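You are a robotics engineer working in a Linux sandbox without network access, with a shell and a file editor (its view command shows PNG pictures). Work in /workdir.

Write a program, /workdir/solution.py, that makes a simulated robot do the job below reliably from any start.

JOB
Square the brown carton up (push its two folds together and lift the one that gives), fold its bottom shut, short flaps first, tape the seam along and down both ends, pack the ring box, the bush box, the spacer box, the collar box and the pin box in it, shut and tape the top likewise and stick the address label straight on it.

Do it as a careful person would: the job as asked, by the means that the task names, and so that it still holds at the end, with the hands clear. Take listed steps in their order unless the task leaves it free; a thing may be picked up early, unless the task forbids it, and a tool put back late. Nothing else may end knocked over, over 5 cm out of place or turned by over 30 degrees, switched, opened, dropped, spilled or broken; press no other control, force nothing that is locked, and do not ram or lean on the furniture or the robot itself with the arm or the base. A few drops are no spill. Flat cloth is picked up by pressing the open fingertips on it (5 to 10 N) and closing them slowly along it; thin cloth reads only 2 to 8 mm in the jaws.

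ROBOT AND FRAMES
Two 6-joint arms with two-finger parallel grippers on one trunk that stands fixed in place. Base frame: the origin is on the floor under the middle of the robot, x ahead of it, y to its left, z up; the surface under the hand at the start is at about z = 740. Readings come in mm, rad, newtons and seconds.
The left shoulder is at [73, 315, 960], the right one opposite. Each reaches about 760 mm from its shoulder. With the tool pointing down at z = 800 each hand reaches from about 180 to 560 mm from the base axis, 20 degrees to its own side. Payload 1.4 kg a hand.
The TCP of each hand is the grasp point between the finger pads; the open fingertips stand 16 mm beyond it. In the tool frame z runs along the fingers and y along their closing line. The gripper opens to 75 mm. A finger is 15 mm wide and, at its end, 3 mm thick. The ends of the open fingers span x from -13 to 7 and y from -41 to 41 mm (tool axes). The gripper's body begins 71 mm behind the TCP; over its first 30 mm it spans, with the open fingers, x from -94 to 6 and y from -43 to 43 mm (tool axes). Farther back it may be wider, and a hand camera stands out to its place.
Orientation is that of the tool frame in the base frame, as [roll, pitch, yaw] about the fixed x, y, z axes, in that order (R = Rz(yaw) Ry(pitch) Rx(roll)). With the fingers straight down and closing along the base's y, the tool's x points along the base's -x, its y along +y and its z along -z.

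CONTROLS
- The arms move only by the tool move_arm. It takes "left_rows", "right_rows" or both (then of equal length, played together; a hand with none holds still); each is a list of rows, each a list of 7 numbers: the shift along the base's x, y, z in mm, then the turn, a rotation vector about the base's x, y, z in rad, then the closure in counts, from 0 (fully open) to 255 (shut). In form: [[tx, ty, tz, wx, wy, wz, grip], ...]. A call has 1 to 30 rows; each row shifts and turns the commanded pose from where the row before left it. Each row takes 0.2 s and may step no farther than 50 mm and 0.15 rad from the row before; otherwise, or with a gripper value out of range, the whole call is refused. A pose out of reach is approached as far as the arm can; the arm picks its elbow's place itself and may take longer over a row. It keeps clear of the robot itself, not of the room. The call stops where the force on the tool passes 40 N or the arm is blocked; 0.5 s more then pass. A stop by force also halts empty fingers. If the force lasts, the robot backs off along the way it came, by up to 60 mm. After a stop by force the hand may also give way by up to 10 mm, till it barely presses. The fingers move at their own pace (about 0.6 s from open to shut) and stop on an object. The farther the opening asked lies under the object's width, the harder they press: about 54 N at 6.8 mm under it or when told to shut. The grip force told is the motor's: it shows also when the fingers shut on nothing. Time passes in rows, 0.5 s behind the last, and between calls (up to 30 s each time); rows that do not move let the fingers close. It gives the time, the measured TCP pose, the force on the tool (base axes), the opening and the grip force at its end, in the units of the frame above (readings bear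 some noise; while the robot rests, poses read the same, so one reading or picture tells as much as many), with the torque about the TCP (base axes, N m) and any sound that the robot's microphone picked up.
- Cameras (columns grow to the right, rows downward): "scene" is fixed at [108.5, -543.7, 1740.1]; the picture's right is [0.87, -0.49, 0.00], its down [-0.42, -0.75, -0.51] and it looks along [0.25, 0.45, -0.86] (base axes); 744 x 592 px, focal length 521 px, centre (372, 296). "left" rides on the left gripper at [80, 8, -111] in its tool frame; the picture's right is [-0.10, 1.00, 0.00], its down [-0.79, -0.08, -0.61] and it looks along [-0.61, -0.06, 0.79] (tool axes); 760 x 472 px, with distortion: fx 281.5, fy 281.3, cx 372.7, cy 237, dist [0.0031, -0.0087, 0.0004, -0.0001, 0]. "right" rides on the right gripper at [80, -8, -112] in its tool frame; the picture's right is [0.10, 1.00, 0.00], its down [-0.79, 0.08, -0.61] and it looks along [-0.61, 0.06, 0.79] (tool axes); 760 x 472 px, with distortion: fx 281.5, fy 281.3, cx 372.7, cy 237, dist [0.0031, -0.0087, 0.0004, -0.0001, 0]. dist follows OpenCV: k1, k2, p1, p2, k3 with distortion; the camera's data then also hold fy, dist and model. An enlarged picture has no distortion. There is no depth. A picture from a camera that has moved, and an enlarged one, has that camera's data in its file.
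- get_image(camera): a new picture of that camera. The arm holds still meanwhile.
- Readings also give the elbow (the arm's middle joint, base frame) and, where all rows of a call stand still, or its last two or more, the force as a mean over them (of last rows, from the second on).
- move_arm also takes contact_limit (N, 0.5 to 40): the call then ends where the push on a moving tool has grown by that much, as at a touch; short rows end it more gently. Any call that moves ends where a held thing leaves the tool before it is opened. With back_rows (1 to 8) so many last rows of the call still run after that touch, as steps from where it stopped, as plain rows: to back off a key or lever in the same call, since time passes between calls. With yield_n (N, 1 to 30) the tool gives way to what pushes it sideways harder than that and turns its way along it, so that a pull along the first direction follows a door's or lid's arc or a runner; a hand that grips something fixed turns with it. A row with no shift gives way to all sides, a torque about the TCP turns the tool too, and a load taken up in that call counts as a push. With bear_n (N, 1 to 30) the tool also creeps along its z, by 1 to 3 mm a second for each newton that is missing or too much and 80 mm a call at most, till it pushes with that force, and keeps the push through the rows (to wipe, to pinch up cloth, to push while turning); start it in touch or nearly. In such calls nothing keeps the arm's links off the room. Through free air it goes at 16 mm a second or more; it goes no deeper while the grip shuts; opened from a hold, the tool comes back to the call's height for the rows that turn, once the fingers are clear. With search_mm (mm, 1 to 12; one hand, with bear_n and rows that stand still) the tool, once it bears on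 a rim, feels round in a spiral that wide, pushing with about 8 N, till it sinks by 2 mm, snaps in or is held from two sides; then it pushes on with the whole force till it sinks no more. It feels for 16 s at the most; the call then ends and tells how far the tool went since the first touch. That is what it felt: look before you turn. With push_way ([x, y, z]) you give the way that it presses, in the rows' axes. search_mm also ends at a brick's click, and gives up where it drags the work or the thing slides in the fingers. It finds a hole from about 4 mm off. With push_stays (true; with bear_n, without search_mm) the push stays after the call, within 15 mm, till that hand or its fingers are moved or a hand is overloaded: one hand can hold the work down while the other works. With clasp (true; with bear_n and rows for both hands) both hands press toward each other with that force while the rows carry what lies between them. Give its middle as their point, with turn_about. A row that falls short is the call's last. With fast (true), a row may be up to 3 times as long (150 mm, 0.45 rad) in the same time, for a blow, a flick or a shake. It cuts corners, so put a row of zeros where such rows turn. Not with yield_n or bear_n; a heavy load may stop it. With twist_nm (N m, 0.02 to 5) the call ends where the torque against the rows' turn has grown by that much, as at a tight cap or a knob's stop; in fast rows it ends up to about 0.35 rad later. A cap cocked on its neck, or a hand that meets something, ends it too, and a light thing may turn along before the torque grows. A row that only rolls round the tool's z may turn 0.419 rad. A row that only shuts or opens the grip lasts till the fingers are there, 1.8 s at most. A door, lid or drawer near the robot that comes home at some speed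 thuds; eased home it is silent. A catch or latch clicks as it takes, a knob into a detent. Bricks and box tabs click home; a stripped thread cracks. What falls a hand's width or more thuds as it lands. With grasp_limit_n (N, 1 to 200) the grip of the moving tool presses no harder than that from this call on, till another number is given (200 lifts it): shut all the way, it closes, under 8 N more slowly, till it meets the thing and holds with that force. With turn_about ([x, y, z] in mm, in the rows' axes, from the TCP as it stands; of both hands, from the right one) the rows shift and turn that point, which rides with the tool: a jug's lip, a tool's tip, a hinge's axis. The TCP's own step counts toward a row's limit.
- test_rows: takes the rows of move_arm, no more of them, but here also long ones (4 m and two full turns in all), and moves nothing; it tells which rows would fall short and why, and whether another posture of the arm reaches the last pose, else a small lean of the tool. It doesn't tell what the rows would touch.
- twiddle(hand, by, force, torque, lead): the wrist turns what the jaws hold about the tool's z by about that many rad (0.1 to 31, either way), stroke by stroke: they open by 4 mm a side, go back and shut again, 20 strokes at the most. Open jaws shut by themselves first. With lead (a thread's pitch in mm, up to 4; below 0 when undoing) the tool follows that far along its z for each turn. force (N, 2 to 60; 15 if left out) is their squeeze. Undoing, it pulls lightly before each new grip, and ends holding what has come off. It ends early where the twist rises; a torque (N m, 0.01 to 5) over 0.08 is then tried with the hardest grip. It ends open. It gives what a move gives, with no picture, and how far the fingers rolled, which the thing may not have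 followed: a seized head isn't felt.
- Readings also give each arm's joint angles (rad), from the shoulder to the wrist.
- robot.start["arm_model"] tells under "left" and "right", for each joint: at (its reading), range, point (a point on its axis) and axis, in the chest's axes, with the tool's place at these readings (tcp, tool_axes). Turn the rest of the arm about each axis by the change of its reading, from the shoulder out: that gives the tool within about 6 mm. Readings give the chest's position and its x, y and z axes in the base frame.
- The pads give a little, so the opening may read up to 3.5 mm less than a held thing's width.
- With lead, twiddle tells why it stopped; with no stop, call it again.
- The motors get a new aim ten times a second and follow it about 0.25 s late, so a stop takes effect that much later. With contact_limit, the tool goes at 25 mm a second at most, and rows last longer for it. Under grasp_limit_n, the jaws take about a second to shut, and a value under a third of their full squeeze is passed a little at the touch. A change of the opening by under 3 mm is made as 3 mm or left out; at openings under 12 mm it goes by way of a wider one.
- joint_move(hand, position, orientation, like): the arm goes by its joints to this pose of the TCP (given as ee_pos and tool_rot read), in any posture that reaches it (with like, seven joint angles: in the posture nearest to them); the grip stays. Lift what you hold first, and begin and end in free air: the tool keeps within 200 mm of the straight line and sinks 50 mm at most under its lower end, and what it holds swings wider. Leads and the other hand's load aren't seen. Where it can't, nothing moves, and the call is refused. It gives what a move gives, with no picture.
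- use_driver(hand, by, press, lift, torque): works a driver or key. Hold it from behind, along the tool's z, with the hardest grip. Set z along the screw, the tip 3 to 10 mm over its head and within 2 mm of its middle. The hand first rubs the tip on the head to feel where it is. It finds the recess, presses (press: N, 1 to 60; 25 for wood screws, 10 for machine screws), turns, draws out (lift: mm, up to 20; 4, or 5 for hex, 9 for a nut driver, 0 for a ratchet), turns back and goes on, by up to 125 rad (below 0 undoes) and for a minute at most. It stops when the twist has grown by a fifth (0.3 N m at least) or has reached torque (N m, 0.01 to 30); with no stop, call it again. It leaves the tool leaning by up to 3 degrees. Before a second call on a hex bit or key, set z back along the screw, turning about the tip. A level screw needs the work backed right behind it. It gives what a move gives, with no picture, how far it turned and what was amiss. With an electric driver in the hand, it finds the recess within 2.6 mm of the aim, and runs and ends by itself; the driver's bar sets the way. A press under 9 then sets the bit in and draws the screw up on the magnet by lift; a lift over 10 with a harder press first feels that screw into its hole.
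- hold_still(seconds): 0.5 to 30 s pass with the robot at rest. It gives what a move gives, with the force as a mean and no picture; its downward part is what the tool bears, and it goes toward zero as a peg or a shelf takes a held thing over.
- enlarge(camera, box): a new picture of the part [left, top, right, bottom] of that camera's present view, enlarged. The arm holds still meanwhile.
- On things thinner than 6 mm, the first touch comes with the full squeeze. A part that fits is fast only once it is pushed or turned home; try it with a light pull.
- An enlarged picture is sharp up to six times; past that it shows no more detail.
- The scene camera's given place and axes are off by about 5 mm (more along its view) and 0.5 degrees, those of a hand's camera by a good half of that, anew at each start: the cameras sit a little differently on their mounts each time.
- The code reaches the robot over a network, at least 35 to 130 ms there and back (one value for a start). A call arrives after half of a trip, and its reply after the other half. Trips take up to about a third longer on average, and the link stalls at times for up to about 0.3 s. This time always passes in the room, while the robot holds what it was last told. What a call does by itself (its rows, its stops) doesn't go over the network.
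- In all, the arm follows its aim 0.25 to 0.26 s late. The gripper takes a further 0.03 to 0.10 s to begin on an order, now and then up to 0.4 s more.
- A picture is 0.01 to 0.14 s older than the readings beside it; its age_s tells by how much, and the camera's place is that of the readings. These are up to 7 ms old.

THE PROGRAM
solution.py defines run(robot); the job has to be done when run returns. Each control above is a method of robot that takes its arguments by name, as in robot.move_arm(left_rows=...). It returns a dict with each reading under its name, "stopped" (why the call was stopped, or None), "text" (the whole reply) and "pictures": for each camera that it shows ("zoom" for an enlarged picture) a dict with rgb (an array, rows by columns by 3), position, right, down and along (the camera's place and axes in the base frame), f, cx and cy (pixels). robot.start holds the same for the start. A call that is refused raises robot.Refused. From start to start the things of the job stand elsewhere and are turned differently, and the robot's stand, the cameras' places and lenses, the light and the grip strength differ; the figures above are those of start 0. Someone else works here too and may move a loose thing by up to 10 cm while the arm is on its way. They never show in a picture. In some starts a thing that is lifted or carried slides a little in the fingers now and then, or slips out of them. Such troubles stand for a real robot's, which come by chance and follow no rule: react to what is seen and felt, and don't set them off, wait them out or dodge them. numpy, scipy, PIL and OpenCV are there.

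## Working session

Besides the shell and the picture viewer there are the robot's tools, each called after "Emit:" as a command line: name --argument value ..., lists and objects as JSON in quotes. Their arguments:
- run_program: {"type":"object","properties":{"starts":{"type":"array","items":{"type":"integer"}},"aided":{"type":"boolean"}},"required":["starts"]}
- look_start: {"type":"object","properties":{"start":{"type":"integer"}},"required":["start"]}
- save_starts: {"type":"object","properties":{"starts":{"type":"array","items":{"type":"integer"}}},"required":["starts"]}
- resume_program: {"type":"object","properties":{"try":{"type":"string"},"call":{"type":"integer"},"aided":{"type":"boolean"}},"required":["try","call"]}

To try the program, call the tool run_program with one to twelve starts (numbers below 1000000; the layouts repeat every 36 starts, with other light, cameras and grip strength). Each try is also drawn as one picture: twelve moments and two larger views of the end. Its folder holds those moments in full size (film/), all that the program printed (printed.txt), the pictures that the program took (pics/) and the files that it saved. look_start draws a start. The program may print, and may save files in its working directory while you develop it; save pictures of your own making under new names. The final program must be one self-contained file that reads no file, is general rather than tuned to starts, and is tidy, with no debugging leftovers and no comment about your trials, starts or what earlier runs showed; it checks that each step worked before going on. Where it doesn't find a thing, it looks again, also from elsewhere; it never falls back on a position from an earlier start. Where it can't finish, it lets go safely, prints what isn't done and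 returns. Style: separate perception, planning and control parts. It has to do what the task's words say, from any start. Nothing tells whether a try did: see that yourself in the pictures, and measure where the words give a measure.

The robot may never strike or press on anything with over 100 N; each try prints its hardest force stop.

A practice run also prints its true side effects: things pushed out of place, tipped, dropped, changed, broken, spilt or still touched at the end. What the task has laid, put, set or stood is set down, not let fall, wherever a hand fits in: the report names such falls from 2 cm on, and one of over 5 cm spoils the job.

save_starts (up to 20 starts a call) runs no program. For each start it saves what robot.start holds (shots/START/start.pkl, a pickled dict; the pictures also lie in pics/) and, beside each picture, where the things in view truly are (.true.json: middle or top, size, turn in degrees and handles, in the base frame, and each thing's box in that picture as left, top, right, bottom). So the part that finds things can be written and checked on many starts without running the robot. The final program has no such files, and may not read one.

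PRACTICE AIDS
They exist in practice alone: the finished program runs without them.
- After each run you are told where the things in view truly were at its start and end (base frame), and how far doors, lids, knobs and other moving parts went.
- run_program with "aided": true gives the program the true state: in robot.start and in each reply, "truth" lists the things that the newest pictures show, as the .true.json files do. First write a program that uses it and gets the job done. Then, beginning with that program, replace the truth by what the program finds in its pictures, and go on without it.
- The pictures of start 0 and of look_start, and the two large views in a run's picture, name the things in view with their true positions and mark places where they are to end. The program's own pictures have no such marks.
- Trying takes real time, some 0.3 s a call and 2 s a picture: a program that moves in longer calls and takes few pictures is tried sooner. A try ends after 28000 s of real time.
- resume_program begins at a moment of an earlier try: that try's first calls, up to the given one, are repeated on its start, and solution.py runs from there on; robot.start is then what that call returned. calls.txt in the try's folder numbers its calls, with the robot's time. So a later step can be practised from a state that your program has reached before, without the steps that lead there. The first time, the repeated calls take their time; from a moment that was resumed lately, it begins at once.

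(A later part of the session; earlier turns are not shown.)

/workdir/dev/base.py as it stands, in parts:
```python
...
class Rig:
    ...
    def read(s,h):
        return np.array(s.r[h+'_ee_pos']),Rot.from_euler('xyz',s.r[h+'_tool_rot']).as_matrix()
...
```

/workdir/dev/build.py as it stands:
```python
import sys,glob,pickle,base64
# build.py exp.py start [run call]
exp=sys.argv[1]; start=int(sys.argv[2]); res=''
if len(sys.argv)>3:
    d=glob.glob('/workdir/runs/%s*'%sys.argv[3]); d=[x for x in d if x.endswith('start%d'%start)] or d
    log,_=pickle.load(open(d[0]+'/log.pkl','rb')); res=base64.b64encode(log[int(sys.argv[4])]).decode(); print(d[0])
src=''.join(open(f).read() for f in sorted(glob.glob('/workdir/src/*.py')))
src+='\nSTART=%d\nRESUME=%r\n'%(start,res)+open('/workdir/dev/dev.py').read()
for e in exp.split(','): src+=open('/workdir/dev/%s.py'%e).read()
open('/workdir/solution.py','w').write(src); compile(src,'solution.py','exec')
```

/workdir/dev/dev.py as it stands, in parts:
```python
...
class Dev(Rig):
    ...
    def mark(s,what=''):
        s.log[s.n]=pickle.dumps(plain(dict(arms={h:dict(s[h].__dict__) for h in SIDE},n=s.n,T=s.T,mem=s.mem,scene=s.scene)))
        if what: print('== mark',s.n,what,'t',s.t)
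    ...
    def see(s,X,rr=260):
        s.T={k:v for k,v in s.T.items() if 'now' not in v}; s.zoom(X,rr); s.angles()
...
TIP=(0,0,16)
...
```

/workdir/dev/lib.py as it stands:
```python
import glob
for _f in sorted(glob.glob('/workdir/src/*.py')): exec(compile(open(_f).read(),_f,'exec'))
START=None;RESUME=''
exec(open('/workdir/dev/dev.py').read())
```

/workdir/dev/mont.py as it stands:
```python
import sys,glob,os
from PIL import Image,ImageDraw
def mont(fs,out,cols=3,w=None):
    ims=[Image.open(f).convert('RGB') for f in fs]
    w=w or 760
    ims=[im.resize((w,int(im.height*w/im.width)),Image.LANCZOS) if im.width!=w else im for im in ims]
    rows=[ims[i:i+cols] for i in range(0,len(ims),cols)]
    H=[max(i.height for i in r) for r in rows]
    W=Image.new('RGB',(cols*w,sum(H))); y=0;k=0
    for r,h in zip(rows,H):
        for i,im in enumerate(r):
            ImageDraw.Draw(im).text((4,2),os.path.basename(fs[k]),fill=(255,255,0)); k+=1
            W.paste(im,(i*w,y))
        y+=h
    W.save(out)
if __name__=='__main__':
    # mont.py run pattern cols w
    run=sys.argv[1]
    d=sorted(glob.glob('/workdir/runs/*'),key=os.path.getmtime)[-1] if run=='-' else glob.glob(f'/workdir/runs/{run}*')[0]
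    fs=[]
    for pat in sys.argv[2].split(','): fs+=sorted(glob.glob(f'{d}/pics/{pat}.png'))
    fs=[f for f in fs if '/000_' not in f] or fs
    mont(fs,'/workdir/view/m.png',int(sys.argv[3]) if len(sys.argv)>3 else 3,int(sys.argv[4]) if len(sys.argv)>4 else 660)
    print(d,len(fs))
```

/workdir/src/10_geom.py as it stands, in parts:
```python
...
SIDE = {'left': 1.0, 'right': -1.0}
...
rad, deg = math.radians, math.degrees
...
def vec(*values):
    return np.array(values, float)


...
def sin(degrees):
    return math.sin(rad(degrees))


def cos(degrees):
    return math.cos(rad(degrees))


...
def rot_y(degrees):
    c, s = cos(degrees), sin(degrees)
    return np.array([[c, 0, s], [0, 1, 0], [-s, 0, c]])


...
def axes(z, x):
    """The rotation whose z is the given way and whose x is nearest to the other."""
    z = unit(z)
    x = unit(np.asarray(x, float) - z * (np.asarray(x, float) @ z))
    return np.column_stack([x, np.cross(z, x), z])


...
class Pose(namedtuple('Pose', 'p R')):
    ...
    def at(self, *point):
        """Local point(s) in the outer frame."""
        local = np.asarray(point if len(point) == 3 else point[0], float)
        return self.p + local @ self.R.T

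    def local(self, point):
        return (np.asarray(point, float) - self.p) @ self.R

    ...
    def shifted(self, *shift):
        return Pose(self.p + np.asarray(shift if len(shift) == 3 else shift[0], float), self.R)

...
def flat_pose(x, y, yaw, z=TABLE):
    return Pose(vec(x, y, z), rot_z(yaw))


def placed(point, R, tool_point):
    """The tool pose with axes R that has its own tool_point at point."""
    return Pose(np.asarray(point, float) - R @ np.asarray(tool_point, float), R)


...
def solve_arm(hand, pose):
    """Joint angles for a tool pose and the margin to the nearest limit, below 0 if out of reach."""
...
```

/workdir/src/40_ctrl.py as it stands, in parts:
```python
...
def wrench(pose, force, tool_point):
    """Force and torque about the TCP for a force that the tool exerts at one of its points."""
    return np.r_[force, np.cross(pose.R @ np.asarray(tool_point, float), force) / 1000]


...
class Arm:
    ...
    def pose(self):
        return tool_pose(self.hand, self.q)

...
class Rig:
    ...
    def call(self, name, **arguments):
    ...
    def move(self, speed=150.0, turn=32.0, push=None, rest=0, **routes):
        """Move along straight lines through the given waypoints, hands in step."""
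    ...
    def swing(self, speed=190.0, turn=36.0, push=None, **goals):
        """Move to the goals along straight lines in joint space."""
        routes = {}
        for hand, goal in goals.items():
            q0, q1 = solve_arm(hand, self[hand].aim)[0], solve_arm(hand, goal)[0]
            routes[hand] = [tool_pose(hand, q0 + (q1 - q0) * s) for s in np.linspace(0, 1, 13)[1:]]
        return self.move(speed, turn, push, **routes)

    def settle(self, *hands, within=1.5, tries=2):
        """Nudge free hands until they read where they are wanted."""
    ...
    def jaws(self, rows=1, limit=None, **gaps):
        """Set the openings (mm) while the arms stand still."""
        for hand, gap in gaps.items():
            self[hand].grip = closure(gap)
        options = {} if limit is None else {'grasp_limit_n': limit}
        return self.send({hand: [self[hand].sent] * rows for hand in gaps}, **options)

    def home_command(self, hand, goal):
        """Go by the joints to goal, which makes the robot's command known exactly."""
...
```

```bash
cd /workdir; cut -c1-130 runs/025_start6/printed.txt | head -48; python3 dev/mont.py 025 '*zoom' 3 500
```

```text
54 R [ 416.6 -222.1  969. ] e [-0.7  4.9 -6.2] dq [ 0.2  0.4  1.3 -1.2 -1.2  0.1] g0
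55 R [ 415.9 -221.6  970.2] e [-1.4  5.3 -5. ] dq [ 0.2  0.2  1.3 -1.1 -1.4 -0.4] g50
56 R [ 400.8 -380.6  876.4] e [-0.2  5.  -2.6] dq [ 1.   0.8 -0.4  0.6  0.8  1.4] g50
57 R [ 399.7 -380.8  790.7] e [-1.3  4.8 -3.3] dq [ 0.9  1.1 -0.7  0.9  0.5  0.2] g50
58 R [ 400.6 -383.4  788.6] e [-0.4  2.2 -5.4] dq [ 0.2  0.9 -0.1 -0.3 -0.2  0.2] g50
59 R [ 395.4 -385.8  791.4] e [-5.6 -0.2 -2.6] dq [0.  0.4 0.2 0.6 0.6 0.1] g50
60 R [ 399.5 -383.4  765.3] e [-1.5  2.2 -3.7] dq [ 0.4  1.1 -0.7  0.7  0.3  0.1] g50
61 R [ 399.7 -383.8  764.4] e [-1.3  1.8 -4.6] dq [ 0.3  1.  -0.3  0.1  0.2  0.1] g50
62 R [ 398.3 -383.3  764.1] e [-2.7  2.2 -4.9] dq [ 0.2  0.8  0.1 -0.1 -0.1  0.1] g50
63 R [ 398.5 -384.5  764.3] e [-2.4  1.1 -4.7] dq [ 0.   0.6  0.4 -0.5 -0.1  0.1] g22
64 R [ 397.7 -382.   872.7] e [-3.3  3.6 -6.3] dq [ 0.4  1.2 -0.   0.6  0.   0.2] g22
65 R [ 331.7 -264.4  874.9] e [-1.7  5.  -4.1] dq [ 0.2  1.4 -0.2  0.1 -1.5 -0.9] g22
66 R [ 333.5 -268.9  765.8] e [ 0.1  0.5 -2.2] dq [ 0.1  0.7 -0.4  0.3  0.   0.7] g22
67 R [ 332.  -269.2  765.8] e [-1.5  0.1 -3.2] dq [ 0.   0.9 -0.3  0.2  0.   0.2] g22
68 R [ 331.1 -269.4  765.8] e [-2.3  0.  -3.2] dq [ 0.   0.9 -0.3  0.3  0.  -0.3] g50
69 R [ 335.5 -269.4  892.7] e [ 2.1 -0.  -6.3] dq [ 0.   1.   0.4 -1.3  0.   0.1] g50
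   #70 fb=1 lb=0 rb=-0 lt=1 rt=-0 bw=98 lw=82 rw=82 [387.0, 46.0, 742.0] [240.0, 101.0, 4.0] -93.0 0
== mark 70 parked t 100.4
71 L [384.9 247.9 850.4] e [-0.1 -6.1  2.5] dq [ 1.1  0.8 -1.5  1.8 -0.2 -0.5] g70
71 R [ 332.4 -269.3  893.4] e [-1.1  0.1 -5.6] dq [ 0.   0.9  0.4 -0.5  0.   0.2] g70
72 L [392.4 216.  932.4] e [-0.2 -7.3 -2.1] dq [ 1.3  0.4  0.3 -1.8  0.2  1.2] g70
72 R [ 373.9 -152.2  927.3] e [ 1.2  4.7 -7.3] dq [ 0.9  1.8 -1.   0.9  0.1 -0.4] g70
73 L [391.1 196.9 867.3] e [-0.5 -6.4  2.7] dq [ 1.1 -0.1 -0.4  0.3 -0.4  0.9] g70
73 R [ 371.2 -132.6  859.7] e [-2.6  4.3 -4.8] dq [ 0.7  1.1 -0.6  0.6 -0.5  0.1] g70
74 L [391.4 174.8 866.3] e [ 1.  -4.5  1.8] dq [ 0.8  0.2 -0.3 -1.1 -0.   1.1] g70
74 R [ 376.6 -110.6  861.9] e [ 1.6  2.4 -2.7] dq [ 0.2  1.1 -1.2  0.1 -0.7 -0.1] g70
75 L [392.5 175.1 866.3] e [ 2.2 -4.2  1.8] dq [ 0.8  0.2 -0.3 -1.5  0.3  1.2] g70
75 R [ 379.2 -111.2  863.2] e [ 4.2  1.8 -1.4] dq [ 0.2  1.1 -1.2 -0.6 -0.   0.4] g70
76 L [389.8 176.3 864.2] e [-0.6 -3.  -0.3] dq [ 0.5  0.1  0.1 -0.5  0.3  0.3] g70
76 R [ 376.5 -112.5  861.2] e [ 1.5  0.4 -3.3] dq [ 0.1  0.9 -0.4 -0.5  0.4 -0.3] g70
77 L [396.2 170.9 867.7] e [ 6.3 -1.5  3.2] dq [ 0.4  0.1 -0.5 -2.3  0.8  1.7] g70
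77 R [ 379.8 -105.6  863.3] e [ 4.4  0.4 -1.3] dq [ 0.   0.8 -1.  -0.4  0.2  0. ] g70
   #78 bb=0 lb=0 rb=-0 bt=-1 lt=1 rt=-0 bw=89 lw=91 rw=91 [399.0, 33.0, 744.0] [240.0, 101.0, 4.0] -94.0 1
79 L [447.6 134.6 899.6] e [ 1.  -5.8  5.3] dq [ 0.6 -1.1  1.5 -2.7 -1.9  0.5] g70
79 R [ 447.3 -141.2  884.9] e [ 0.7 -0.8 -9.4] dq [-0.1  0.6  1.  -3.  -0.1 -0.4] g70
   #80 bb=0 lb=0 rb=-0 lt=1 rt=-0 bw=92 lw=88 rw=88 [323.0, 3.0, 883.0] [240.0, 101.0, 4.0] -90.0 87
81 L [445.9 136.6 885.9] e [-0.7 -3.7  5.6] dq [ 0.4 -0.9  1.3 -1.4 -1.8 -0.4] g70
81 R [ 447.9 -140.4  879.6] e [ 1.3 -0.  -0.8] dq [-0.1  0.1  0.6 -1.  -1.1  0.6] g70
   #82 bb=0 lb=0 rb=-0 lt=1 rt=-0 bw=92 lw=88 rw=88 [321.0, 3.0, 878.0] [240.0, 101.0, 4.0] -89.0 90
83 L [447.8 139.  882.9] e [ 1.3 -3.4  2.6] dq [ 0.3 -0.1  0.3 -0.9 -1.4 -0.1] g70
83 R [ 448.3 -141.9  878.1] e [ 1.8  0.5 -2.2] dq [-0.1  0.5  0.4 -1.2 -1.3  0.1] g70
84 L [448.5 167.5 884.4] e [ 1.9 -7.9  4.1] dq [ 1.  -0.7  0.8 -1.7 -1.7  1. ] g70
84 R [ 446.2 -170.2  875.8] e [-0.4  5.1 -4.5] dq [ 0.6  0.6  0.9 -1.7 -1.6  0. ] g70
   #85 bb=0 lb=0 rb=-0 lt=1 rt=-0 bw=91 lw=89 rw=89 [322.0, 2.0, 876.0] [240.0, 101.0, 4.0] -89.0 90
  !! reach left [446.6 210.4 940.3] [-10.7  50.4  74.1  94.5  35.7  73.3] -6.5
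  !! reach right [ 446.6 -210.4  940.3] [-10.7  50.4  74.1  94.5  35.7  73.3] -6.5
86 L [462.  204.4 930.5] e [15.5 -5.9 -9.9] dq [ 1.  -0.3  0.8 -9.  -1.9  0.5] g70
86 R [ 462.1 -209.   926.4] e [ 15.5   1.4 -14. ] dq [ 0.4  0.7  0.1 -8.4 -1.5 -0.8] g70
/workdir/runs/025_start6 6
```

View /workdir/view/m.png

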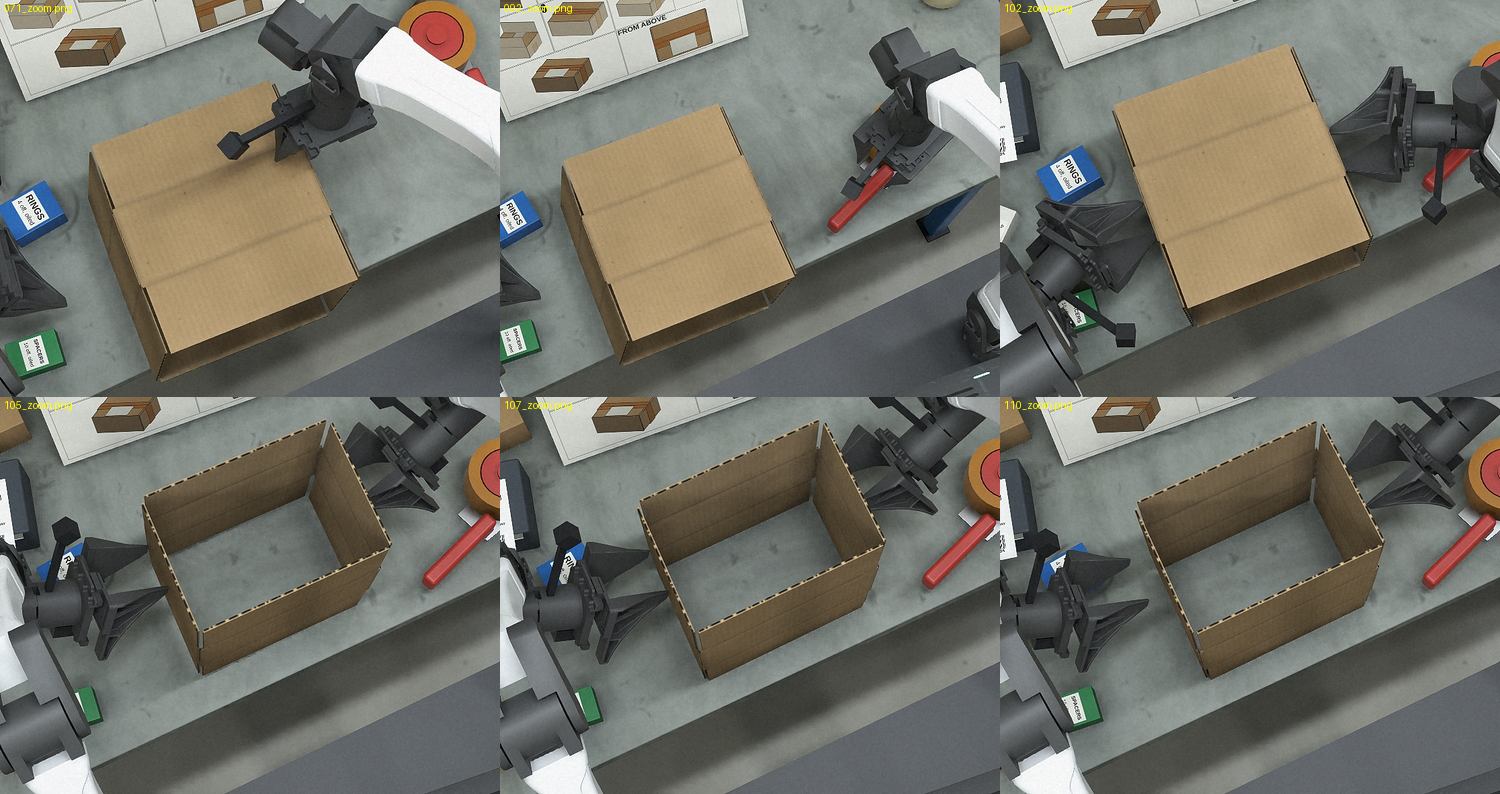

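```bash
cd /workdir; cat >> dev/p1.py <<'E'
def margin(h,poses): return min(solve_arm(h,p)[1] for p in poses)
def short_tip(h,S,a,r=66,out=0):
    # S: level frame at the height of the short flaps' hinges
    s=SIDE[h]; t=np.interp(a,[0,90,150],[55,35,17]); n=4.5+out
    p=(0,s*(120-r*sin(a)+n*cos(a)),r*cos(a)+n*sin(a))
    R=rot_y(-np.interp(a,[0,100],[18,0]))@axes((0,-s*sin(t),-cos(t)),(0,s,0))
    return S@placed(p,R,(np.interp(a,[0,90,150],[-6,3,6]),0,16))
def fold_shorts(g,S,top=148):
    both=lambda a,**k:{h:short_tip(h,S,a,**k) for h in SIDE}
    g.jaws(left=0,right=0); g.swing(**both(0,out=35)); g.move(60,**both(0,out=6)); g.settle(*SIDE)
    for a0,a1 in ((0,45),(45,90),(90,120),(120,top)):
        g.move(70,**{h:[both(a)[h] for a in np.linspace(a0,a1,5)] for h in SIDE}); g.see(S.p,200)
    g.move(70,**{h:[both(a)[h] for a in np.linspace(top,70,6)]+[both(70)[h].shifted(0,SIDE[h]*70,30)] for h in SIDE}); g.see(S.p,200)
def long_tip(h,S,k,a,r=66,out=0,y=12):
    # k=-1 near flap, +1 far flap
    s=SIDE[h]; n=4.5+out
    p=(k*(85-r*sin(a)+n*cos(a)),s*y,4+r*cos(a)+n*sin(a))
    lean=np.interp(a,[0,90],[38,12]) if k<0 else np.interp(a,[0,90],[22,5])
    z=rot_y(k*lean)@vec(0,-s*sin(48),-cos(48))
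    return S@placed(p,axes(z,(0,s,0)),(3,0,16))
def fold_longs(g,S,ks,top=92):
    both=lambda a,**k:{h:long_tip(h,S,ks[h],a,**k) for h in SIDE}
    g.swing(**{h:p.shifted(0,SIDE[h]*30,60) for h,p in both(0,out=25).items()}); g.move(80,**both(0,out=15)); g.settle(*SIDE)
    for a0,a1 in ((0,45),(45,top)):
        g.move(70,**{h:[both(a)[h] for a in np.linspace(a0,a1,5)] for h in SIDE}); g.see(S.p,200)
    g.move(70,**{h:[both(a)[h] for a in np.linspace(top,20,6)]+[both(20)[h].shifted(0,SIDE[h]*90,50)] for h in SIDE}); g.see(S.p,200)
E
cat > dev/t12.py <<'E'
exec(open('/workdir/dev/lib.py').read()); exec(open('/workdir/dev/p1.py').read())
for z in (923,841):
  for x in (380,410,440):
    S=flat_pose(x,0,0,z)
    print(z,x,[round(margin('right',[short_tip('right',S,a)])) for a in (0,30,60,90,120,148)],[[round(margin('right',[long_tip('right',S,k,a,out=o)])) for a,o in ((0,25),(0,0),(30,0),(60,0),(90,0))] for k in (-1,1)])
print(solve_arm('right',long_tip('right',flat_pose(410,0,0,923),1,0)))
E
python3 dev/t12.py
```

```text
923 380 [37, 47, 46, 42, 39, 38] [[35, 37, 46, 53, 56], [-31, -17, 10, 30, 45]]
923 410 [37, 46, 44, 39, 36, 34] [[38, 41, 51, 58, 54], [-49, -34, -8, 24, 42]]
923 440 [36, 45, 40, 35, 32, 30] [[41, 44, 56, 58, 53], [-67, -52, -19, 15, 36]]
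841 380 [37, 47, 54, 59, 56, 54] [[20, 23, 32, 40, 46], [-10, 6, 30, 42, 45]]
841 410 [37, 46, 53, 56, 52, 50] [[24, 27, 37, 46, 53], [-29, -13, 21, 41, 44]]
841 440 [36, 45, 53, 52, 48, 46] [[27, 31, 43, 53, 53], [-48, -32, 3, 35, 43]]
(array([ 20.3,  63.6,  13.8, 100.6,  38.4, -58.8]), -34.31791215250769)
```

```bash
cd /workdir; cat > dev/t12.py <<'E'
exec(open('/workdir/dev/lib.py').read()); exec(open('/workdir/dev/p1.py').read())
h='right'; s=-1
for x in (380,410):
  for xs in (1,-1):
    print('x',x,'cam out' if xs>0 else 'cam in')
    for lean in (0,-10,-20,-30):
      out=[]
      for side in (20,30,40,50,60):
        S=flat_pose(x,0,0,923); z=rot_y(lean)@vec(0,-s*sin(side),-cos(side))
        R=axes(z,(0,s*xs,0))
        out.append((round(margin(h,[S@placed((85+22,s*15,4+68),R,TIP)])),round(margin(h,[S@placed((85+10,s*15,4+100),R,TIP)]))))
      print(lean,out)
E
python3 dev/t12.py
```

```text
x 380 cam out
0 [(-24, -30), (-9, -15), (6, -1), (22, 17), (33, 33)]
-10 [(-3, -8), (14, 7), (29, 23), (41, 36), (37, 37)]
-20 [(23, 16), (37, 30), (46, 40), (51, 50), (40, 40)]
-30 [(43, 37), (53, 46), (56, 55), (55, 56), (43, 44)]
x 380 cam in
0 [(-1, -13), (5, 5), (6, 5), (5, 4), (2, 1)]
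-10 [(3, 3), (5, 4), (6, 5), (6, 5), (3, 3)]
-20 [(3, 3), (6, 5), (7, 6), (7, 6), (5, 5)]
-30 [(4, 4), (7, 6), (8, 8), (9, 8), (8, 7)]
x 410 cam out
0 [(-39, -45), (-25, -30), (-10, -15), (5, 1), (22, 18)]
-10 [(-16, -22), (-1, -7), (13, 8), (28, 23), (36, 36)]
-20 [(9, 3), (24, 17), (38, 31), (50, 45), (39, 39)]
-30 [(35, 28), (49, 42), (54, 52), (54, 54), (42, 42)]
x 410 cam in
0 [(-11, -15), (2, -10), (7, 6), (6, 6), (3, 3)]
-10 [(5, 4), (6, 6), (7, 7), (7, 6), (5, 4)]
-20 [(5, 4), (7, 6), (8, 8), (8, 8), (6, 6)]
-30 [(6, 5), (8, 8), (10, 9), (10, 10), (9, 8)]
```

```bash
cd /workdir; python3 - <<'E'
s=open('dev/p1.py').read()
s=s.replace("else np.interp(a,[0,90],[22,5])","else np.interp(a,[0,40],[12,0])*-1").replace("np.interp(a,[0,90],[38,12])","np.interp(a,[0,90],[25,0])").replace("sin(48),-cos(48)","sin(50),-cos(50)")
s=s.replace("s=SIDE[h]; n=4.5+out\n    p=(k*","s=SIDE[h]; n=4.5+out+(np.interp(a,[0,40],[11,0]) if k>0 else 2)\n    p=(k*").replace("r=66,out=0,y=12","r=68,out=0,y=16")
open('dev/p1.py','w').write(s)
E
cat > dev/e26.py <<'E'
@guarded
def run(g):
    S=flat_pose(409,2,1,923)
    g.swing(**{h:short_tip(h,S,0,out=70) for h in SIDE})
    for h in SIDE: g.home_command(h,g[h].aim)
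    fold_shorts(g,S); g.mark('shorts')
    fold_longs(g,S,{'left':1,'right':-1}); g.mark('longs')
    g.call('hold_still',seconds=5); g.see(S.p,200)
E
python3 dev/build.py p1,e26 6 025 85
```

```text
/workdir/runs/025_start6
```

Emit:
resume_program --try "025_start6" --call 85 --aided true

```text
start 6: the program ran to its end; ended at 163 s after 29 calls; force stops 0; side effects: none; picture: runs/026_start6/film.png
truly, at the start (base frame, mm): brown carton middle [502.0, 14.0, 742.0], turned -88.0 degrees; ring box middle [533.0, 234.0, 760.0], turned -174.0 degrees; brown carton inside top [457.0, 13.0, 828.0], turned -88.0 degrees; bush box middle [364.0, 417.0, 757.0], turned -82.0 degrees; spacer box middle [357.0, 302.0, 755.0], turned 174.0 degrees; collar box middle [513.0, 358.0, 756.0], turned 44.0 degrees; pin box middle [321.0, -524.0, 754.0], turned 103.0 degrees; address label middle [632.0, 310.0, 815.0], turned -103.0 degrees; red tape gun middle [484.0, -373.0, 769.0], turned -3.0 degrees; brown carton right bottom flap middle [417.0, -193.0, 745.0], turned to -0.0 degrees (shut 90.0, open 0.0); brown carton back bottom flap middle [412.0, -158.0, 752.0], turned to 0.0 degrees (shut 90.0, open 0.0); delivery note pad middle [530.0, 470.0, 746.0], turned -93.0 degrees; twine spool middle [610.0, -570.0, 785.0], turned -90.0 degrees; brown carton back wall middle [506.0, -156.0, 752.0], turned to 178.0 degrees (shut 90.0, open 0.0); brown carton right top flap middle [597.0, -188.0, 745.0], turned to -0.0 degrees (shut 90.0, open 0.0)
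truly, at the end (base frame, mm): brown carton middle [330.0, -31.0, 876.0], turned -71.0 degrees; ring box middle [533.0, 234.0, 760.0], turned -174.0 degrees; brown carton inside top [412.0, -3.0, 921.0], turned -71.0 degrees; bush box middle [364.0, 417.0, 757.0], turned -82.0 degrees; spacer box middle [357.0, 302.0, 755.0], turned 174.0 degrees; collar box middle [513.0, 358.0, 756.0], turned 44.0 degrees; pin box middle [321.0, -524.0, 754.0], turned 103.0 degrees; address label middle [632.0, 310.0, 815.0], turned -103.0 degrees; brown carton front bottom flap middle [331.0, -31.0, 970.0], turned to 1.5 degrees (shut 90.0, open 0.0); brown carton back bottom flap middle [494.0, 21.0, 970.0], turned to 1.3 degrees (shut 90.0, open 0.0); brown carton left bottom flap middle [385.0, 72.0, 939.0], turned to 68.2 degrees (shut 90.0, open 0.0); brown carton right bottom flap middle [440.0, -82.0, 939.0], turned to 69.0 degrees (shut 90.0, open 0.0); brown carton back wall middle [495.0, 22.0, 876.0], turned to 91.4 degrees (shut 90.0, open 0.0); brown carton left wall middle [373.0, 110.0, 876.0], turned to 88.6 degrees (shut 90.0, open 0.0); brown carton right wall middle [452.0, -120.0, 876.0], turned to 88.6 degrees (shut 90.0, open 0.0); brown carton front top flap middle [330.0, -31.0, 783.0], turned to -0.2 degrees (shut 90.0, open 0.0)
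truly, parts that move: brown carton right bottom flap turns from 90 (shut) to 0 (open) degrees: -0 at the start, -0.4 to 131.6 on the way, 69 at the end; brown carton back bottom flap turns from 90 (shut) to 0 (open) degrees: 0 at the start, 0 to 6.6 on the way, 1.3 at the end; brown carton back wall turns from 90 (shut) to 0 (open) degrees: 178 at the start, 88.9 to 178 on the way, 91.4 at the end; brown carton right top flap turns from 90 (shut) to 0 (open) degrees: -0 at the start, -0 to -0 on the way, -0 at the end; brown carton left wall turns from 90 (shut) to 0 (open) degrees: 81.5 at the start, 81.5 to 91.2 on the way, 88.6 at the end; brown carton back top flap turns from 90 (shut) to 0 (open) degrees: -1.1 at the start, -1.1 to 1.7 on the way, 1.7 at the end; brown carton left bottom flap turns from 90 (shut) to 0 (open) degrees: 0 at the start, 0 to 130.4 on the way, 68.2 at the end; brown carton right wall turns from 90 (shut) to 0 (open) degrees: 81.5 at the start, 81.5 to 91.1 on the way, 88.6 at the end
6 bb=0 fb=1 lb=79 rb=78 lt=1 bw=92 lw=88 rw=88 [329.0, 6.0, 876.0] [240.0, 101.0, 4.0] -90.0 90
97 L [408.5  67.5 920.4] e [ 0.6  1.9 10.2] dq [-0.3 -1.2 -0.5  0.9 -0.1  0.3] g0
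97 R [416.1 -63.  920.6] e [ 5.9 -1.4 10.3] dq [-0.4 -1.  -0.6 -0.1  0.6  0.3] g0
   #98 bb=0 fb=1 lb=107 rb=106 lt=1 bw=92 lw=88 rw=88 [329.0, 6.0, 876.0] [240.0, 101.0, 4.0] -90.0 90
99 L [410.3  71.6 893.8] e [  2.7 -10.8   7.3] dq [ 0.4 -0.7 -0.4 -1.3 -1.8 -0. ] g0
99 R [413.7 -68.  892.9] e [ 3.3 10.4  6.4] dq [ 0.4 -0.4 -0.6 -1.2 -1.5  0.1] g0
   #100 fb=1 lb=130 rb=132 lt=1 rt=-0 bw=92 lw=88 rw=88 [329.0, 6.0, 876.0] [240.0, 101.0, 4.0] -90.0 90
101 L [406.5 141.1 990.8] e [-0.1  0.3 -2. ] dq [ 0.1  0.1  0.2 -0.1  0.2 -0.2] g0
101 R [ 408.5 -136.   992.2] e [-0.5  0.9 -0.5] dq [ 0.2  0.3 -0.3  0.3  0.  -0.1] g0
   #102 bb=0 fb=1 lb=68 rb=69 lt=1 bw=92 lw=88 rw=88 [327.0, 7.0, 876.0] [240.0, 101.0, 4.0] -90.0 90
== mark 102 shorts t 143.3
103 L [ 533.5   61.4 1067.8] e [2.1 0.9 0.5] dq [-0.  -0.  -0.  -0.4  0.5  0.1] g0
103 R [ 285.   -58.1 1067.5] e [-2.7 -1.6  1.1] dq [-0.1 -0.4 -0.2  1.  -0.4 -0.5] g0
104 L [ 520.9   31.4 1004.1] e [-0.5  1.1 -3.2] dq [-0.1  0.6 -0.7  1.1  0.1 -0.1] g0
104 R [ 297.8  -26.7 1007.7] e [ 0.1 -0.4  1.3] dq [-0.  -0.  -0.3  0.4  0.2  0.5] g0
105 L [ 523.1   30.3 1008.4] e [ 1.7 -0.   1.1] dq [-0.1 -0.2  0.3 -0.8  0.1  0.4] g0
106 L [ 521.4   29.1 1006.9] e [ 0.  -1.2 -0.4] dq [ 0.2 -0.1  0.2 -0.4  0.2  0.1] g0
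106 R [ 296.8  -27.1 1003. ] e [-0.8 -0.9 -3.4] dq [-0.   0.1  0.5 -0.1 -0.1 -0.2] g0
107 L [ 494.5   34.4 1010.7] e [45.8  5.4 19.9] dq [-1.5 -0.5 -1.  -8.6  3.7 -2.2] g0
107 R [ 333.7  -22.3 1002.1] e [-31.5   2.8  10.2] dq [ 0.9 -2.2 -0.3  5.6 -4.9  1.1] g0
   #108 bb=6 fb=7 lb=69 rb=69 ft=-0 bw=90 lw=90 rw=90 [326.0, 6.0, 876.0] [240.0, 101.0, 4.0] -89.0 90
109 L [ 509.8   37.9 1006.7] e [84.4  9.3 65. ] dq [ -2.7  -2.7  -3.2 -14.6   7.2  -3.7] g0
109 R [351.8 -18.1 997.2] e [-40.8   6.5  53.5] dq [ 0.2 -5.5 -2.3  9.1 -9.6  2.7] g0
   #110 bb=7 fb=7 lb=69 rb=69 ft=-12 bw=90 lw=90 rw=90 [345.0, 8.0, 875.0] [240.0, 101.0, 4.0] -88.0 90
111 L [ 479.6  118.5 1057.6] e [ 1.3 -1.   0.8] dq [ 0.2 -0.1  0.1 -0.5  0.3 -0.1] g0
111 R [ 337.3 -114.6 1055.3] e [-0.2  1.   0.3] dq [ 0.4 -0.  -0.1 -0.   0.4  0.1] g0
   #112 bb=1 fb=2 lb=68 rb=69 ft=-0 bw=91 lw=89 rw=89 [330.0, -31.0, 876.0] [240.0, 101.0, 4.0] -71.0 90
== mark 112 longs t 157.6
   #114 bb=1 fb=2 lb=68 rb=69 ft=-0 bw=91 lw=89 rw=89 [330.0, -31.0, 876.0] [240.0, 101.0, 4.0] -71.0 90
```

```bash
cd /workdir; python3 dev/mont.py - '*zoom' 5 400
```

```text
/workdir/runs/026_start6 10
```

View /workdir/view/m.png

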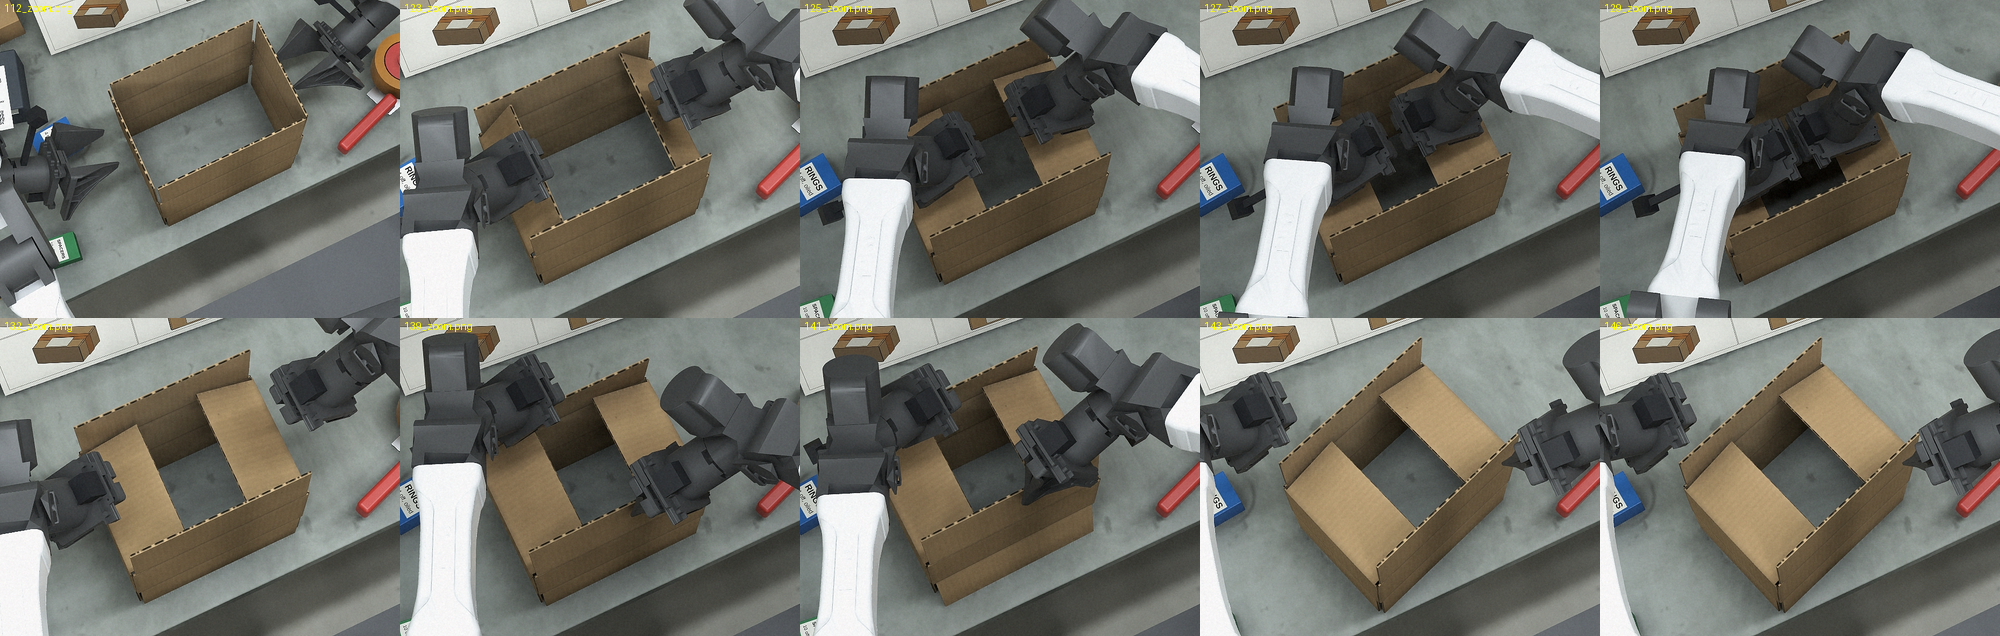

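```bash
cd /workdir; cut -c1-130 runs/026_start6/printed.txt | head -20; python3 - <<'E'
s=open('dev/p1.py').read()
a=s.index('def short_tip'); b=s.index('def long_tip')
s=s[:a]+'''def short_tip(h,S,a,out=0):
    # S: level frame at the height of the short flaps' hinges
    s=SIDE[h]; t=np.interp(a,[0,110,172],[55,42,2]); n=4.5+out; r=np.interp(a,[0,90,120,160],[62,54,54,62])
    p=(0,s*(120-r*sin(a)+n*cos(a)),r*cos(a)+n*sin(a))
    R=rot_y(-np.interp(a,[0,100],[18,0]))@axes((0,-s*sin(t),-cos(t)),(0,s,0))
    return S@placed(p,R,(np.interp(a,[0,90,150],[-6,3,6]),0,16))
def flap_push(S,s,full=2.8):
    def f(pose):
        p=S.local(pose.at(TIP)); a=deg(math.atan2(120-s*p[1],p[2]))
        return wrench(pose,S.R@vec(0,-s*cos(a),-sin(a))*full*np.clip(a/60,0,1),TIP)
    return f
def fold_shorts(g,S,tops=(150,)):
    both=lambda a,**k:{h:short_tip(h,S,a,**k) for h in SIDE}
    push={h:flap_push(S,s) for h,s in SIDE.items()}
    g.jaws(left=0,right=0); g.swing(**both(0,out=35)); g.move(60,**both(0,out=6)); g.settle(*SIDE)
    a0=0
    for top in tops:
        g.move(70,push=push,**{h:[both(a)[h] for a in np.linspace(a0,top,12)] for h in SIDE}); g.see(S.p,200); a0=75
        g.move(70,**{h:[both(a)[h] for a in np.linspace(top,a0,8)] for h in SIDE}); g.see(S.p,200)
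    g.move(70,**{h:both(a0)[h].shifted(0,SIDE[h]*70,50) for h in SIDE}); g.see(S.p,200)
'''+s[b:]
open('dev/p1.py','w').write(s)
E
cat > dev/e27.py <<'E'
@guarded
def run(g):
    S=flat_pose(411,4,0.5,923)
    fold_shorts(g,S,(140,152,164)); g.mark('shorts')
    fold_longs(g,flat_pose(413,5,0,923),{'left':1,'right':-1}); g.mark('longs')
E
cat runs/026_start6/calls.txt | sed -n 84,92p; python3 dev/build.py p1,e27 6 026 88
```

```text
87 L [404.5 205.6 996.3] e [ 0.5 -7.4  3.2] dq [ 1.9 -0.8 -0.2 -1.3  1.5  2.7] g70
87 R [ 410.2 -203.6  989.5] e [-1.1  5.5 -3.5] dq [ 1.4 -1.4  2.2 -3.7  1.4  3.2] g70
90 L [405.3 213.  996.2] e [1.3 0.  3.1] dq [ 0.4 -0.7 -0.1 -0.5  0.9  0.2] g0
90 R [ 408.3 -209.   991. ] e [-3.1  0.1 -2. ] dq [ 0.4 -0.7  0.8 -0.3  1.   0.3] g0
91 L [402.8 178.3 994.9] e [-1.8  0.3  1.8] dq [-0.2 -0.2 -0.1  0.8 -0.4 -0.6] g0
91 R [ 409.7 -174.2  994.4] e [-1.1 -0.2  1.3] dq [-0.2  0.2 -0.6  1.3 -0.3 -0.9] g0
92 L [404.9 149.5 994.1] e [-0.2  0.5  1.1] dq [-0.1  0.2 -0.6  1.  -0.2 -0.4] g0
92 R [ 409.2 -144.7  993.7] e [-1.   0.4  0.7] dq [ 0.1 -0.2  0.1  0.1 -0.1  0.1] g0
93 L [406.9 101.3 982.9] e [ 1.2 10.5 -0.1] dq [-0.9 -0.6  0.1  1.   1.5 -0.1] g0
93 R [413.  -96.9 984.3] e [  4.3 -10.    1.3] dq [-0.9 -0.6  0.2  0.2  1.5 -0.3] g0
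   #94 bb=0 fb=1 lb=34 rb=33 lt=1 bw=92 lw=88 rw=88 [327.0, 6.0, 876.0] [240.0, 101.0, 4.0] -90.0 90
95 L [408.4  72.2 948.1] e [0.9 9.5 5.8] dq [-0.7 -1.  -0.3  1.5  1.3  0.2] g0
95 R [415.8 -66.6 948.9] e [ 6.2 -7.9  6.6] dq [-0.7 -1.  -0.1  0.   1.6 -0. ] g0
   #96 bb=0 fb=1 lb=79 rb=78 lt=1 bw=92 lw=88 rw=88 [329.0, 6.0, 876.0] [240.0, 101.0, 4.0] -90.0 90
97 L [408.5  67.5 920.4] e [ 0.6  1.9 10.2] dq [-0.3 -1.2 -0.5  0.9 -0.1  0.3] g0
97 R [416.1 -63.  920.6] e [ 5.9 -1.4 10.3] dq [-0.4 -1.  -0.6 -0.1  0.6  0.3] g0
   #98 bb=0 fb=1 lb=107 rb=106 lt=1 bw=92 lw=88 rw=88 [329.0, 6.0, 876.0] [240.0, 101.0, 4.0] -90.0 90
99 L [410.3  71.6 893.8] e [  2.7 -10.8   7.3] dq [ 0.4 -0.7 -0.4 -1.3 -1.8 -0. ] g0
99 R [413.7 -68.  892.9] e [ 3.3 10.4  6.4] dq [ 0.4 -0.4 -0.6 -1.2 -1.5  0.1] g0
   #100 fb=1 lb=130 rb=132 lt=1 rt=-0 bw=92 lw=88 rw=88 [329.0, 6.0, 876.0] [240.0, 101.0, 4.0] -90.0 90
84 120.8 s move_arm
85 120.8 s enlarge
86 127.5 s move_arm
87 128.4 s move_arm
88 129.2 s joint_move
89 130.0 s joint_move
90 131.1 s move_arm
91 132.3 s move_arm
92 133.7 s move_armTraceback (most recent call last):
  File "/workdir/dev/build.py", line 6, in <module>
    log,_=pickle.load(open(d[0]+'/log.pkl','rb')); res=base64.b64encode(log[int(sys.argv[4])]).decode(); print(d[0])
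                                                                        ~~~^^^^^^^^^^^^^^^^^^
KeyError: 88
```

```bash
cd /workdir; sed -i 's/S=flat_pose(411,4,0.5,923)/S=flat_pose(411,4,0.5,923)/' dev/e27.py; python3 dev/build.py p1,e27 6 026 90
```

```text
/workdir/runs/026_start6
```

Emit:
resume_program --try "026_start6" --call 90 --aided true

```text
start 6: the program ran to its end; ended at 166 s after 27 calls; force stops 0; side effects: none; picture: runs/027_start6/film.png
truly, at the start (base frame, mm): brown carton middle [502.0, 14.0, 742.0], turned -88.0 degrees; ring box middle [533.0, 234.0, 760.0], turned -174.0 degrees; brown carton inside top [457.0, 13.0, 828.0], turned -88.0 degrees; bush box middle [364.0, 417.0, 757.0], turned -82.0 degrees; spacer box middle [357.0, 302.0, 755.0], turned 174.0 degrees; collar box middle [513.0, 358.0, 756.0], turned 44.0 degrees; pin box middle [321.0, -524.0, 754.0], turned 103.0 degrees; address label middle [632.0, 310.0, 815.0], turned -103.0 degrees; red tape gun middle [484.0, -373.0, 769.0], turned -3.0 degrees; brown carton right bottom flap middle [417.0, -193.0, 745.0], turned to -0.0 degrees (shut 90.0, open 0.0); brown carton back bottom flap middle [412.0, -158.0, 752.0], turned to 0.0 degrees (shut 90.0, open 0.0); delivery note pad middle [530.0, 470.0, 746.0], turned -93.0 degrees; twine spool middle [610.0, -570.0, 785.0], turned -90.0 degrees; brown carton back wall middle [506.0, -156.0, 752.0], turned to 178.0 degrees (shut 90.0, open 0.0); brown carton right top flap middle [597.0, -188.0, 745.0], turned to -0.0 degrees (shut 90.0, open 0.0)
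truly, at the end (base frame, mm): brown carton middle [329.0, -16.0, 876.0], turned -79.0 degrees; ring box middle [533.0, 234.0, 760.0], turned -174.0 degrees; brown carton inside top [414.0, 1.0, 921.0], turned -79.0 degrees; bush box middle [364.0, 417.0, 757.0], turned -82.0 degrees; spacer box middle [357.0, 302.0, 755.0], turned 174.0 degrees; collar box middle [513.0, 358.0, 756.0], turned 44.0 degrees; pin box middle [321.0, -524.0, 754.0], turned 103.0 degrees; address label middle [632.0, 310.0, 815.0], turned -103.0 degrees; brown carton front bottom flap middle [335.0, -14.0, 970.0], turned to 8.1 degrees (shut 90.0, open 0.0); brown carton back bottom flap middle [494.0, 13.0, 970.0], turned to 7.8 degrees (shut 90.0, open 0.0); brown carton left bottom flap middle [399.0, 77.0, 929.0], turned to 81.8 degrees (shut 90.0, open 0.0); brown carton right bottom flap middle [430.0, -78.0, 929.0], turned to 81.8 degrees (shut 90.0, open 0.0); brown carton left wall middle [392.0, 119.0, 876.0], turned to 88.8 degrees (shut 90.0, open 0.0); brown carton right wall middle [438.0, -120.0, 876.0], turned to 88.8 degrees (shut 90.0, open 0.0); brown carton back wall middle [500.0, 14.0, 876.0], turned to 91.2 degrees (shut 90.0, open 0.0); brown carton left top flap middle [392.0, 118.0, 787.0], turned to 1.3 degrees (shut 90.0, open 0.0)
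truly, parts that move: brown carton right bottom flap turns from 90 (shut) to 0 (open) degrees: -0 at the start, -0.4 to 155.4 on the way, 81.8 at the end; brown carton back bottom flap turns from 90 (shut) to 0 (open) degrees: 0 at the start, -1.5 to 21.1 on the way, 7.8 at the end; brown carton back wall turns from 90 (shut) to 0 (open) degrees: 178 at the start, 90.1 to 178 on the way, 91.2 at the end; brown carton right top flap turns from 90 (shut) to 0 (open) degrees: -0 at the start, -0 to -0 on the way, -0 at the end; brown carton right wall turns from 90 (shut) to 0 (open) degrees: 88.8 at the start, 87.7 to 89.9 on the way, 88.8 at the end; brown carton left wall turns from 90 (shut) to 0 (open) degrees: 88.8 at the start, 87.7 to 89.9 on the way, 88.8 at the end; brown carton left bottom flap turns from 90 (shut) to 0 (open) degrees: 0 at the start, 0 to 155.2 on the way, 81.8 at the end; brown carton left top flap turns from 90 (shut) to 0 (open) degrees: 1.3 at the start, 1.3 to 1.3 on the way, 1.3 at the end
 rt=-0 bw=92 lw=88 rw=88 [326.0, 9.0, 876.0] [240.0, 101.0, 4.0] -90.0 90
102 L [409.7  96.6 882. ] e [-0.5 -2.   0.7] dq [-0.5 -0.6  0.7 -0.9 -1.7  0.1] g0
102 R [412.8 -89.5 883.4] e [0.9 1.1 2.1] dq [-0.2 -0.4  0.1 -0.4 -0.7 -0.1] g0
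   #103 bb=-2 fb=-2 lb=155 rb=155 lt=1 rt=-0 bw=92 lw=88 rw=88 [326.0, 10.0, 876.0] [240.0, 101.0, 4.0] -90.0 90
104 L [410.1  80.8 955.1] e [ 0.8 -1.4  1.3] dq [-0.2 -0.   0.1 -0.6 -1.  -0. ] g0
104 R [411.2 -74.1 954.2] e [0.5 0.1 0.4] dq [ 0.1  0.3 -0.7  0.8  0.3 -0.1] g0
   #105 bb=-1 fb=-2 lb=82 rb=82 lt=1 rt=-0 bw=92 lw=88 rw=88 [326.0, 10.0, 876.0] [240.0, 101.0, 4.0] -90.0 90
106 L [ 410.3  150.3 1002.9] e [ 1.  -1.9 -0.8] dq [-0.3  0.1  0.5 -0.8 -1.4 -0.3] g0
106 R [ 410.  -144.3 1002.1] e [-0.7 -0.1 -1.7] dq [ 0.  -0.2  0.7 -0.5  0.1 -0. ] g0
   #107 bb=-1 fb=-2 lb=82 rb=82 lt=1 rt=-0 bw=92 lw=88 rw=88 [326.0, 10.0, 876.0] [240.0, 101.0, 4.0] -90.0 90
== mark 107 shorts t 151.6
108 L [ 537.5   58.7 1068.4] e [ 1.6 -2.7  1.1] dq [-0.2 -1.8  4.2 -3.4 -1.5  0.5] g0
108 R [ 290.5  -52.1 1065.6] e [-0.6 -0.8 -0.8] dq [-0.4  0.2 -0.2  0.7 -0.7 -0.5] g0
109 L [ 525.5   30.7 1005.2] e [-0.4 -0.6 -2.1] dq [-0.4  0.7 -0.3  0.2 -1.7  0.1] g0
109 R [ 300.2  -22.5 1006.2] e [-1.  -1.1 -0.2] dq [ 0.1 -0.1 -0.2  0.6  0.3  0.5] g0
110 L [ 527.4   30.5 1009.7] e [ 1.5 -0.8  2.4] dq [-0.1 -0.6  0.9 -1.5 -0.2  0.7] g0
110 R [ 301.   -19.8 1006.7] e [-0.1  1.5  0.3] dq [ 0.1  0.2 -0.1 -0.2 -0.2  0.1] g0
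111 L [ 528.3   30.9 1007.8] e [ 2.4 -0.4  0.4] dq [ 0.  -0.4  0.9 -1.5  0.2  0.2] g0
111 R [ 300.4  -21.3 1005.8] e [-0.8  0.  -0.6] dq [ 0.1  0.1 -0.1  0.4 -0.1 -0.4] g0
112 L [ 486.8   38.6 1008.1] e [33.7  7.3 17.3] dq [-1.8 -1.3  0.2 -7.1  1.8 -0.9] g0
112 R [344.5 -15.3 995.7] e [-24.3   6.    3.8] dq [ 1.2 -1.1 -0.1  3.4 -3.7  1.1] g0
   #113 bb=14 fb=14 lb=82 rb=82 bt=1 ft=0 bw=91 lw=89 rw=89 [328.0, 9.0, 876.0] [240.0, 101.0, 4.0] -89.0 90
114 L [ 497.    38.8 1000.5] e [67.1  7.5 58.8] dq [ -2.8  -3.5  -1.7 -12.9   3.8  -1.8] g0
114 R [374.  -12.9 990. ] e [-22.2   8.4  46.2] dq [ 0.1 -4.2 -2.6  5.6 -6.7  1.5] g0
   #115 bb=21 fb=22 lb=83 rb=83 bt=15 ft=-14 bw=90 lw=90 rw=90 [350.0, 9.0, 874.0] [240.0, 101.0, 4.0] -89.0 90
116 L [ 483.3  120.1 1056.2] e [ 0.4 -1.2 -0.7] dq [-0.3 -0.3  1.1 -1.  -1.4 -0.4] g0
116 R [ 340.4 -110.4 1055.6] e [-0.5  0.9  0.6] dq [ 0.3  0.1 -0.3  0.3  0.3 -0.1] g0
   #117 bb=8 fb=8 lb=82 rb=82 ft=0 lt=1 bw=91 lw=89 rw=89 [329.0, -16.0, 876.0] [240.0, 101.0, 4.0] -79.0 90
== mark 117 longs t 166.0
```

```bash
cd /workdir; grep -v "^[0-9]* [LR]" runs/027_start6/printed.txt | cut -c1-130 | head -9;  python3 dev/mont.py - '*zoom' 6 330
```

```text
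   #95 bb=-2 fb=-2 lb=129 rb=128 lt=1 rt=-0 bw=92 lw=88 rw=88 [327.0, 9.0, 876.0] [240.0, 101.0, 4.0] -90.0 90
   #97 bb=-2 fb=-2 lb=72 rb=72 lt=1 rt=-0 bw=92 lw=88 rw=88 [326.0, 10.0, 876.0] [240.0, 101.0, 4.0] -90.0 90
   #99 bb=-2 fb=-2 lb=142 rb=140 lt=1 rt=-0 bw=92 lw=88 rw=88 [326.0, 9.0, 876.0] [240.0, 101.0, 4.0] -90.0 90
   #101 bb=-2 fb=-2 lb=74 rb=74 lt=1 rt=-0 bw=92 lw=88 rw=88 [326.0, 9.0, 876.0] [240.0, 101.0, 4.0] -90.0 90
   #103 bb=-2 fb=-2 lb=155 rb=155 lt=1 rt=-0 bw=92 lw=88 rw=88 [326.0, 10.0, 876.0] [240.0, 101.0, 4.0] -90.0 90
   #105 bb=-1 fb=-2 lb=82 rb=82 lt=1 rt=-0 bw=92 lw=88 rw=88 [326.0, 10.0, 876.0] [240.0, 101.0, 4.0] -90.0 90
   #107 bb=-1 fb=-2 lb=82 rb=82 lt=1 rt=-0 bw=92 lw=88 rw=88 [326.0, 10.0, 876.0] [240.0, 101.0, 4.0] -90.0 90
== mark 107 shorts t 151.6
   #113 bb=14 fb=14 lb=82 rb=82 bt=1 ft=0 bw=91 lw=89 rw=89 [328.0, 9.0, 876.0] [240.0, 101.0, 4.0] -89.0 90
/workdir/runs/027_start6 10
```

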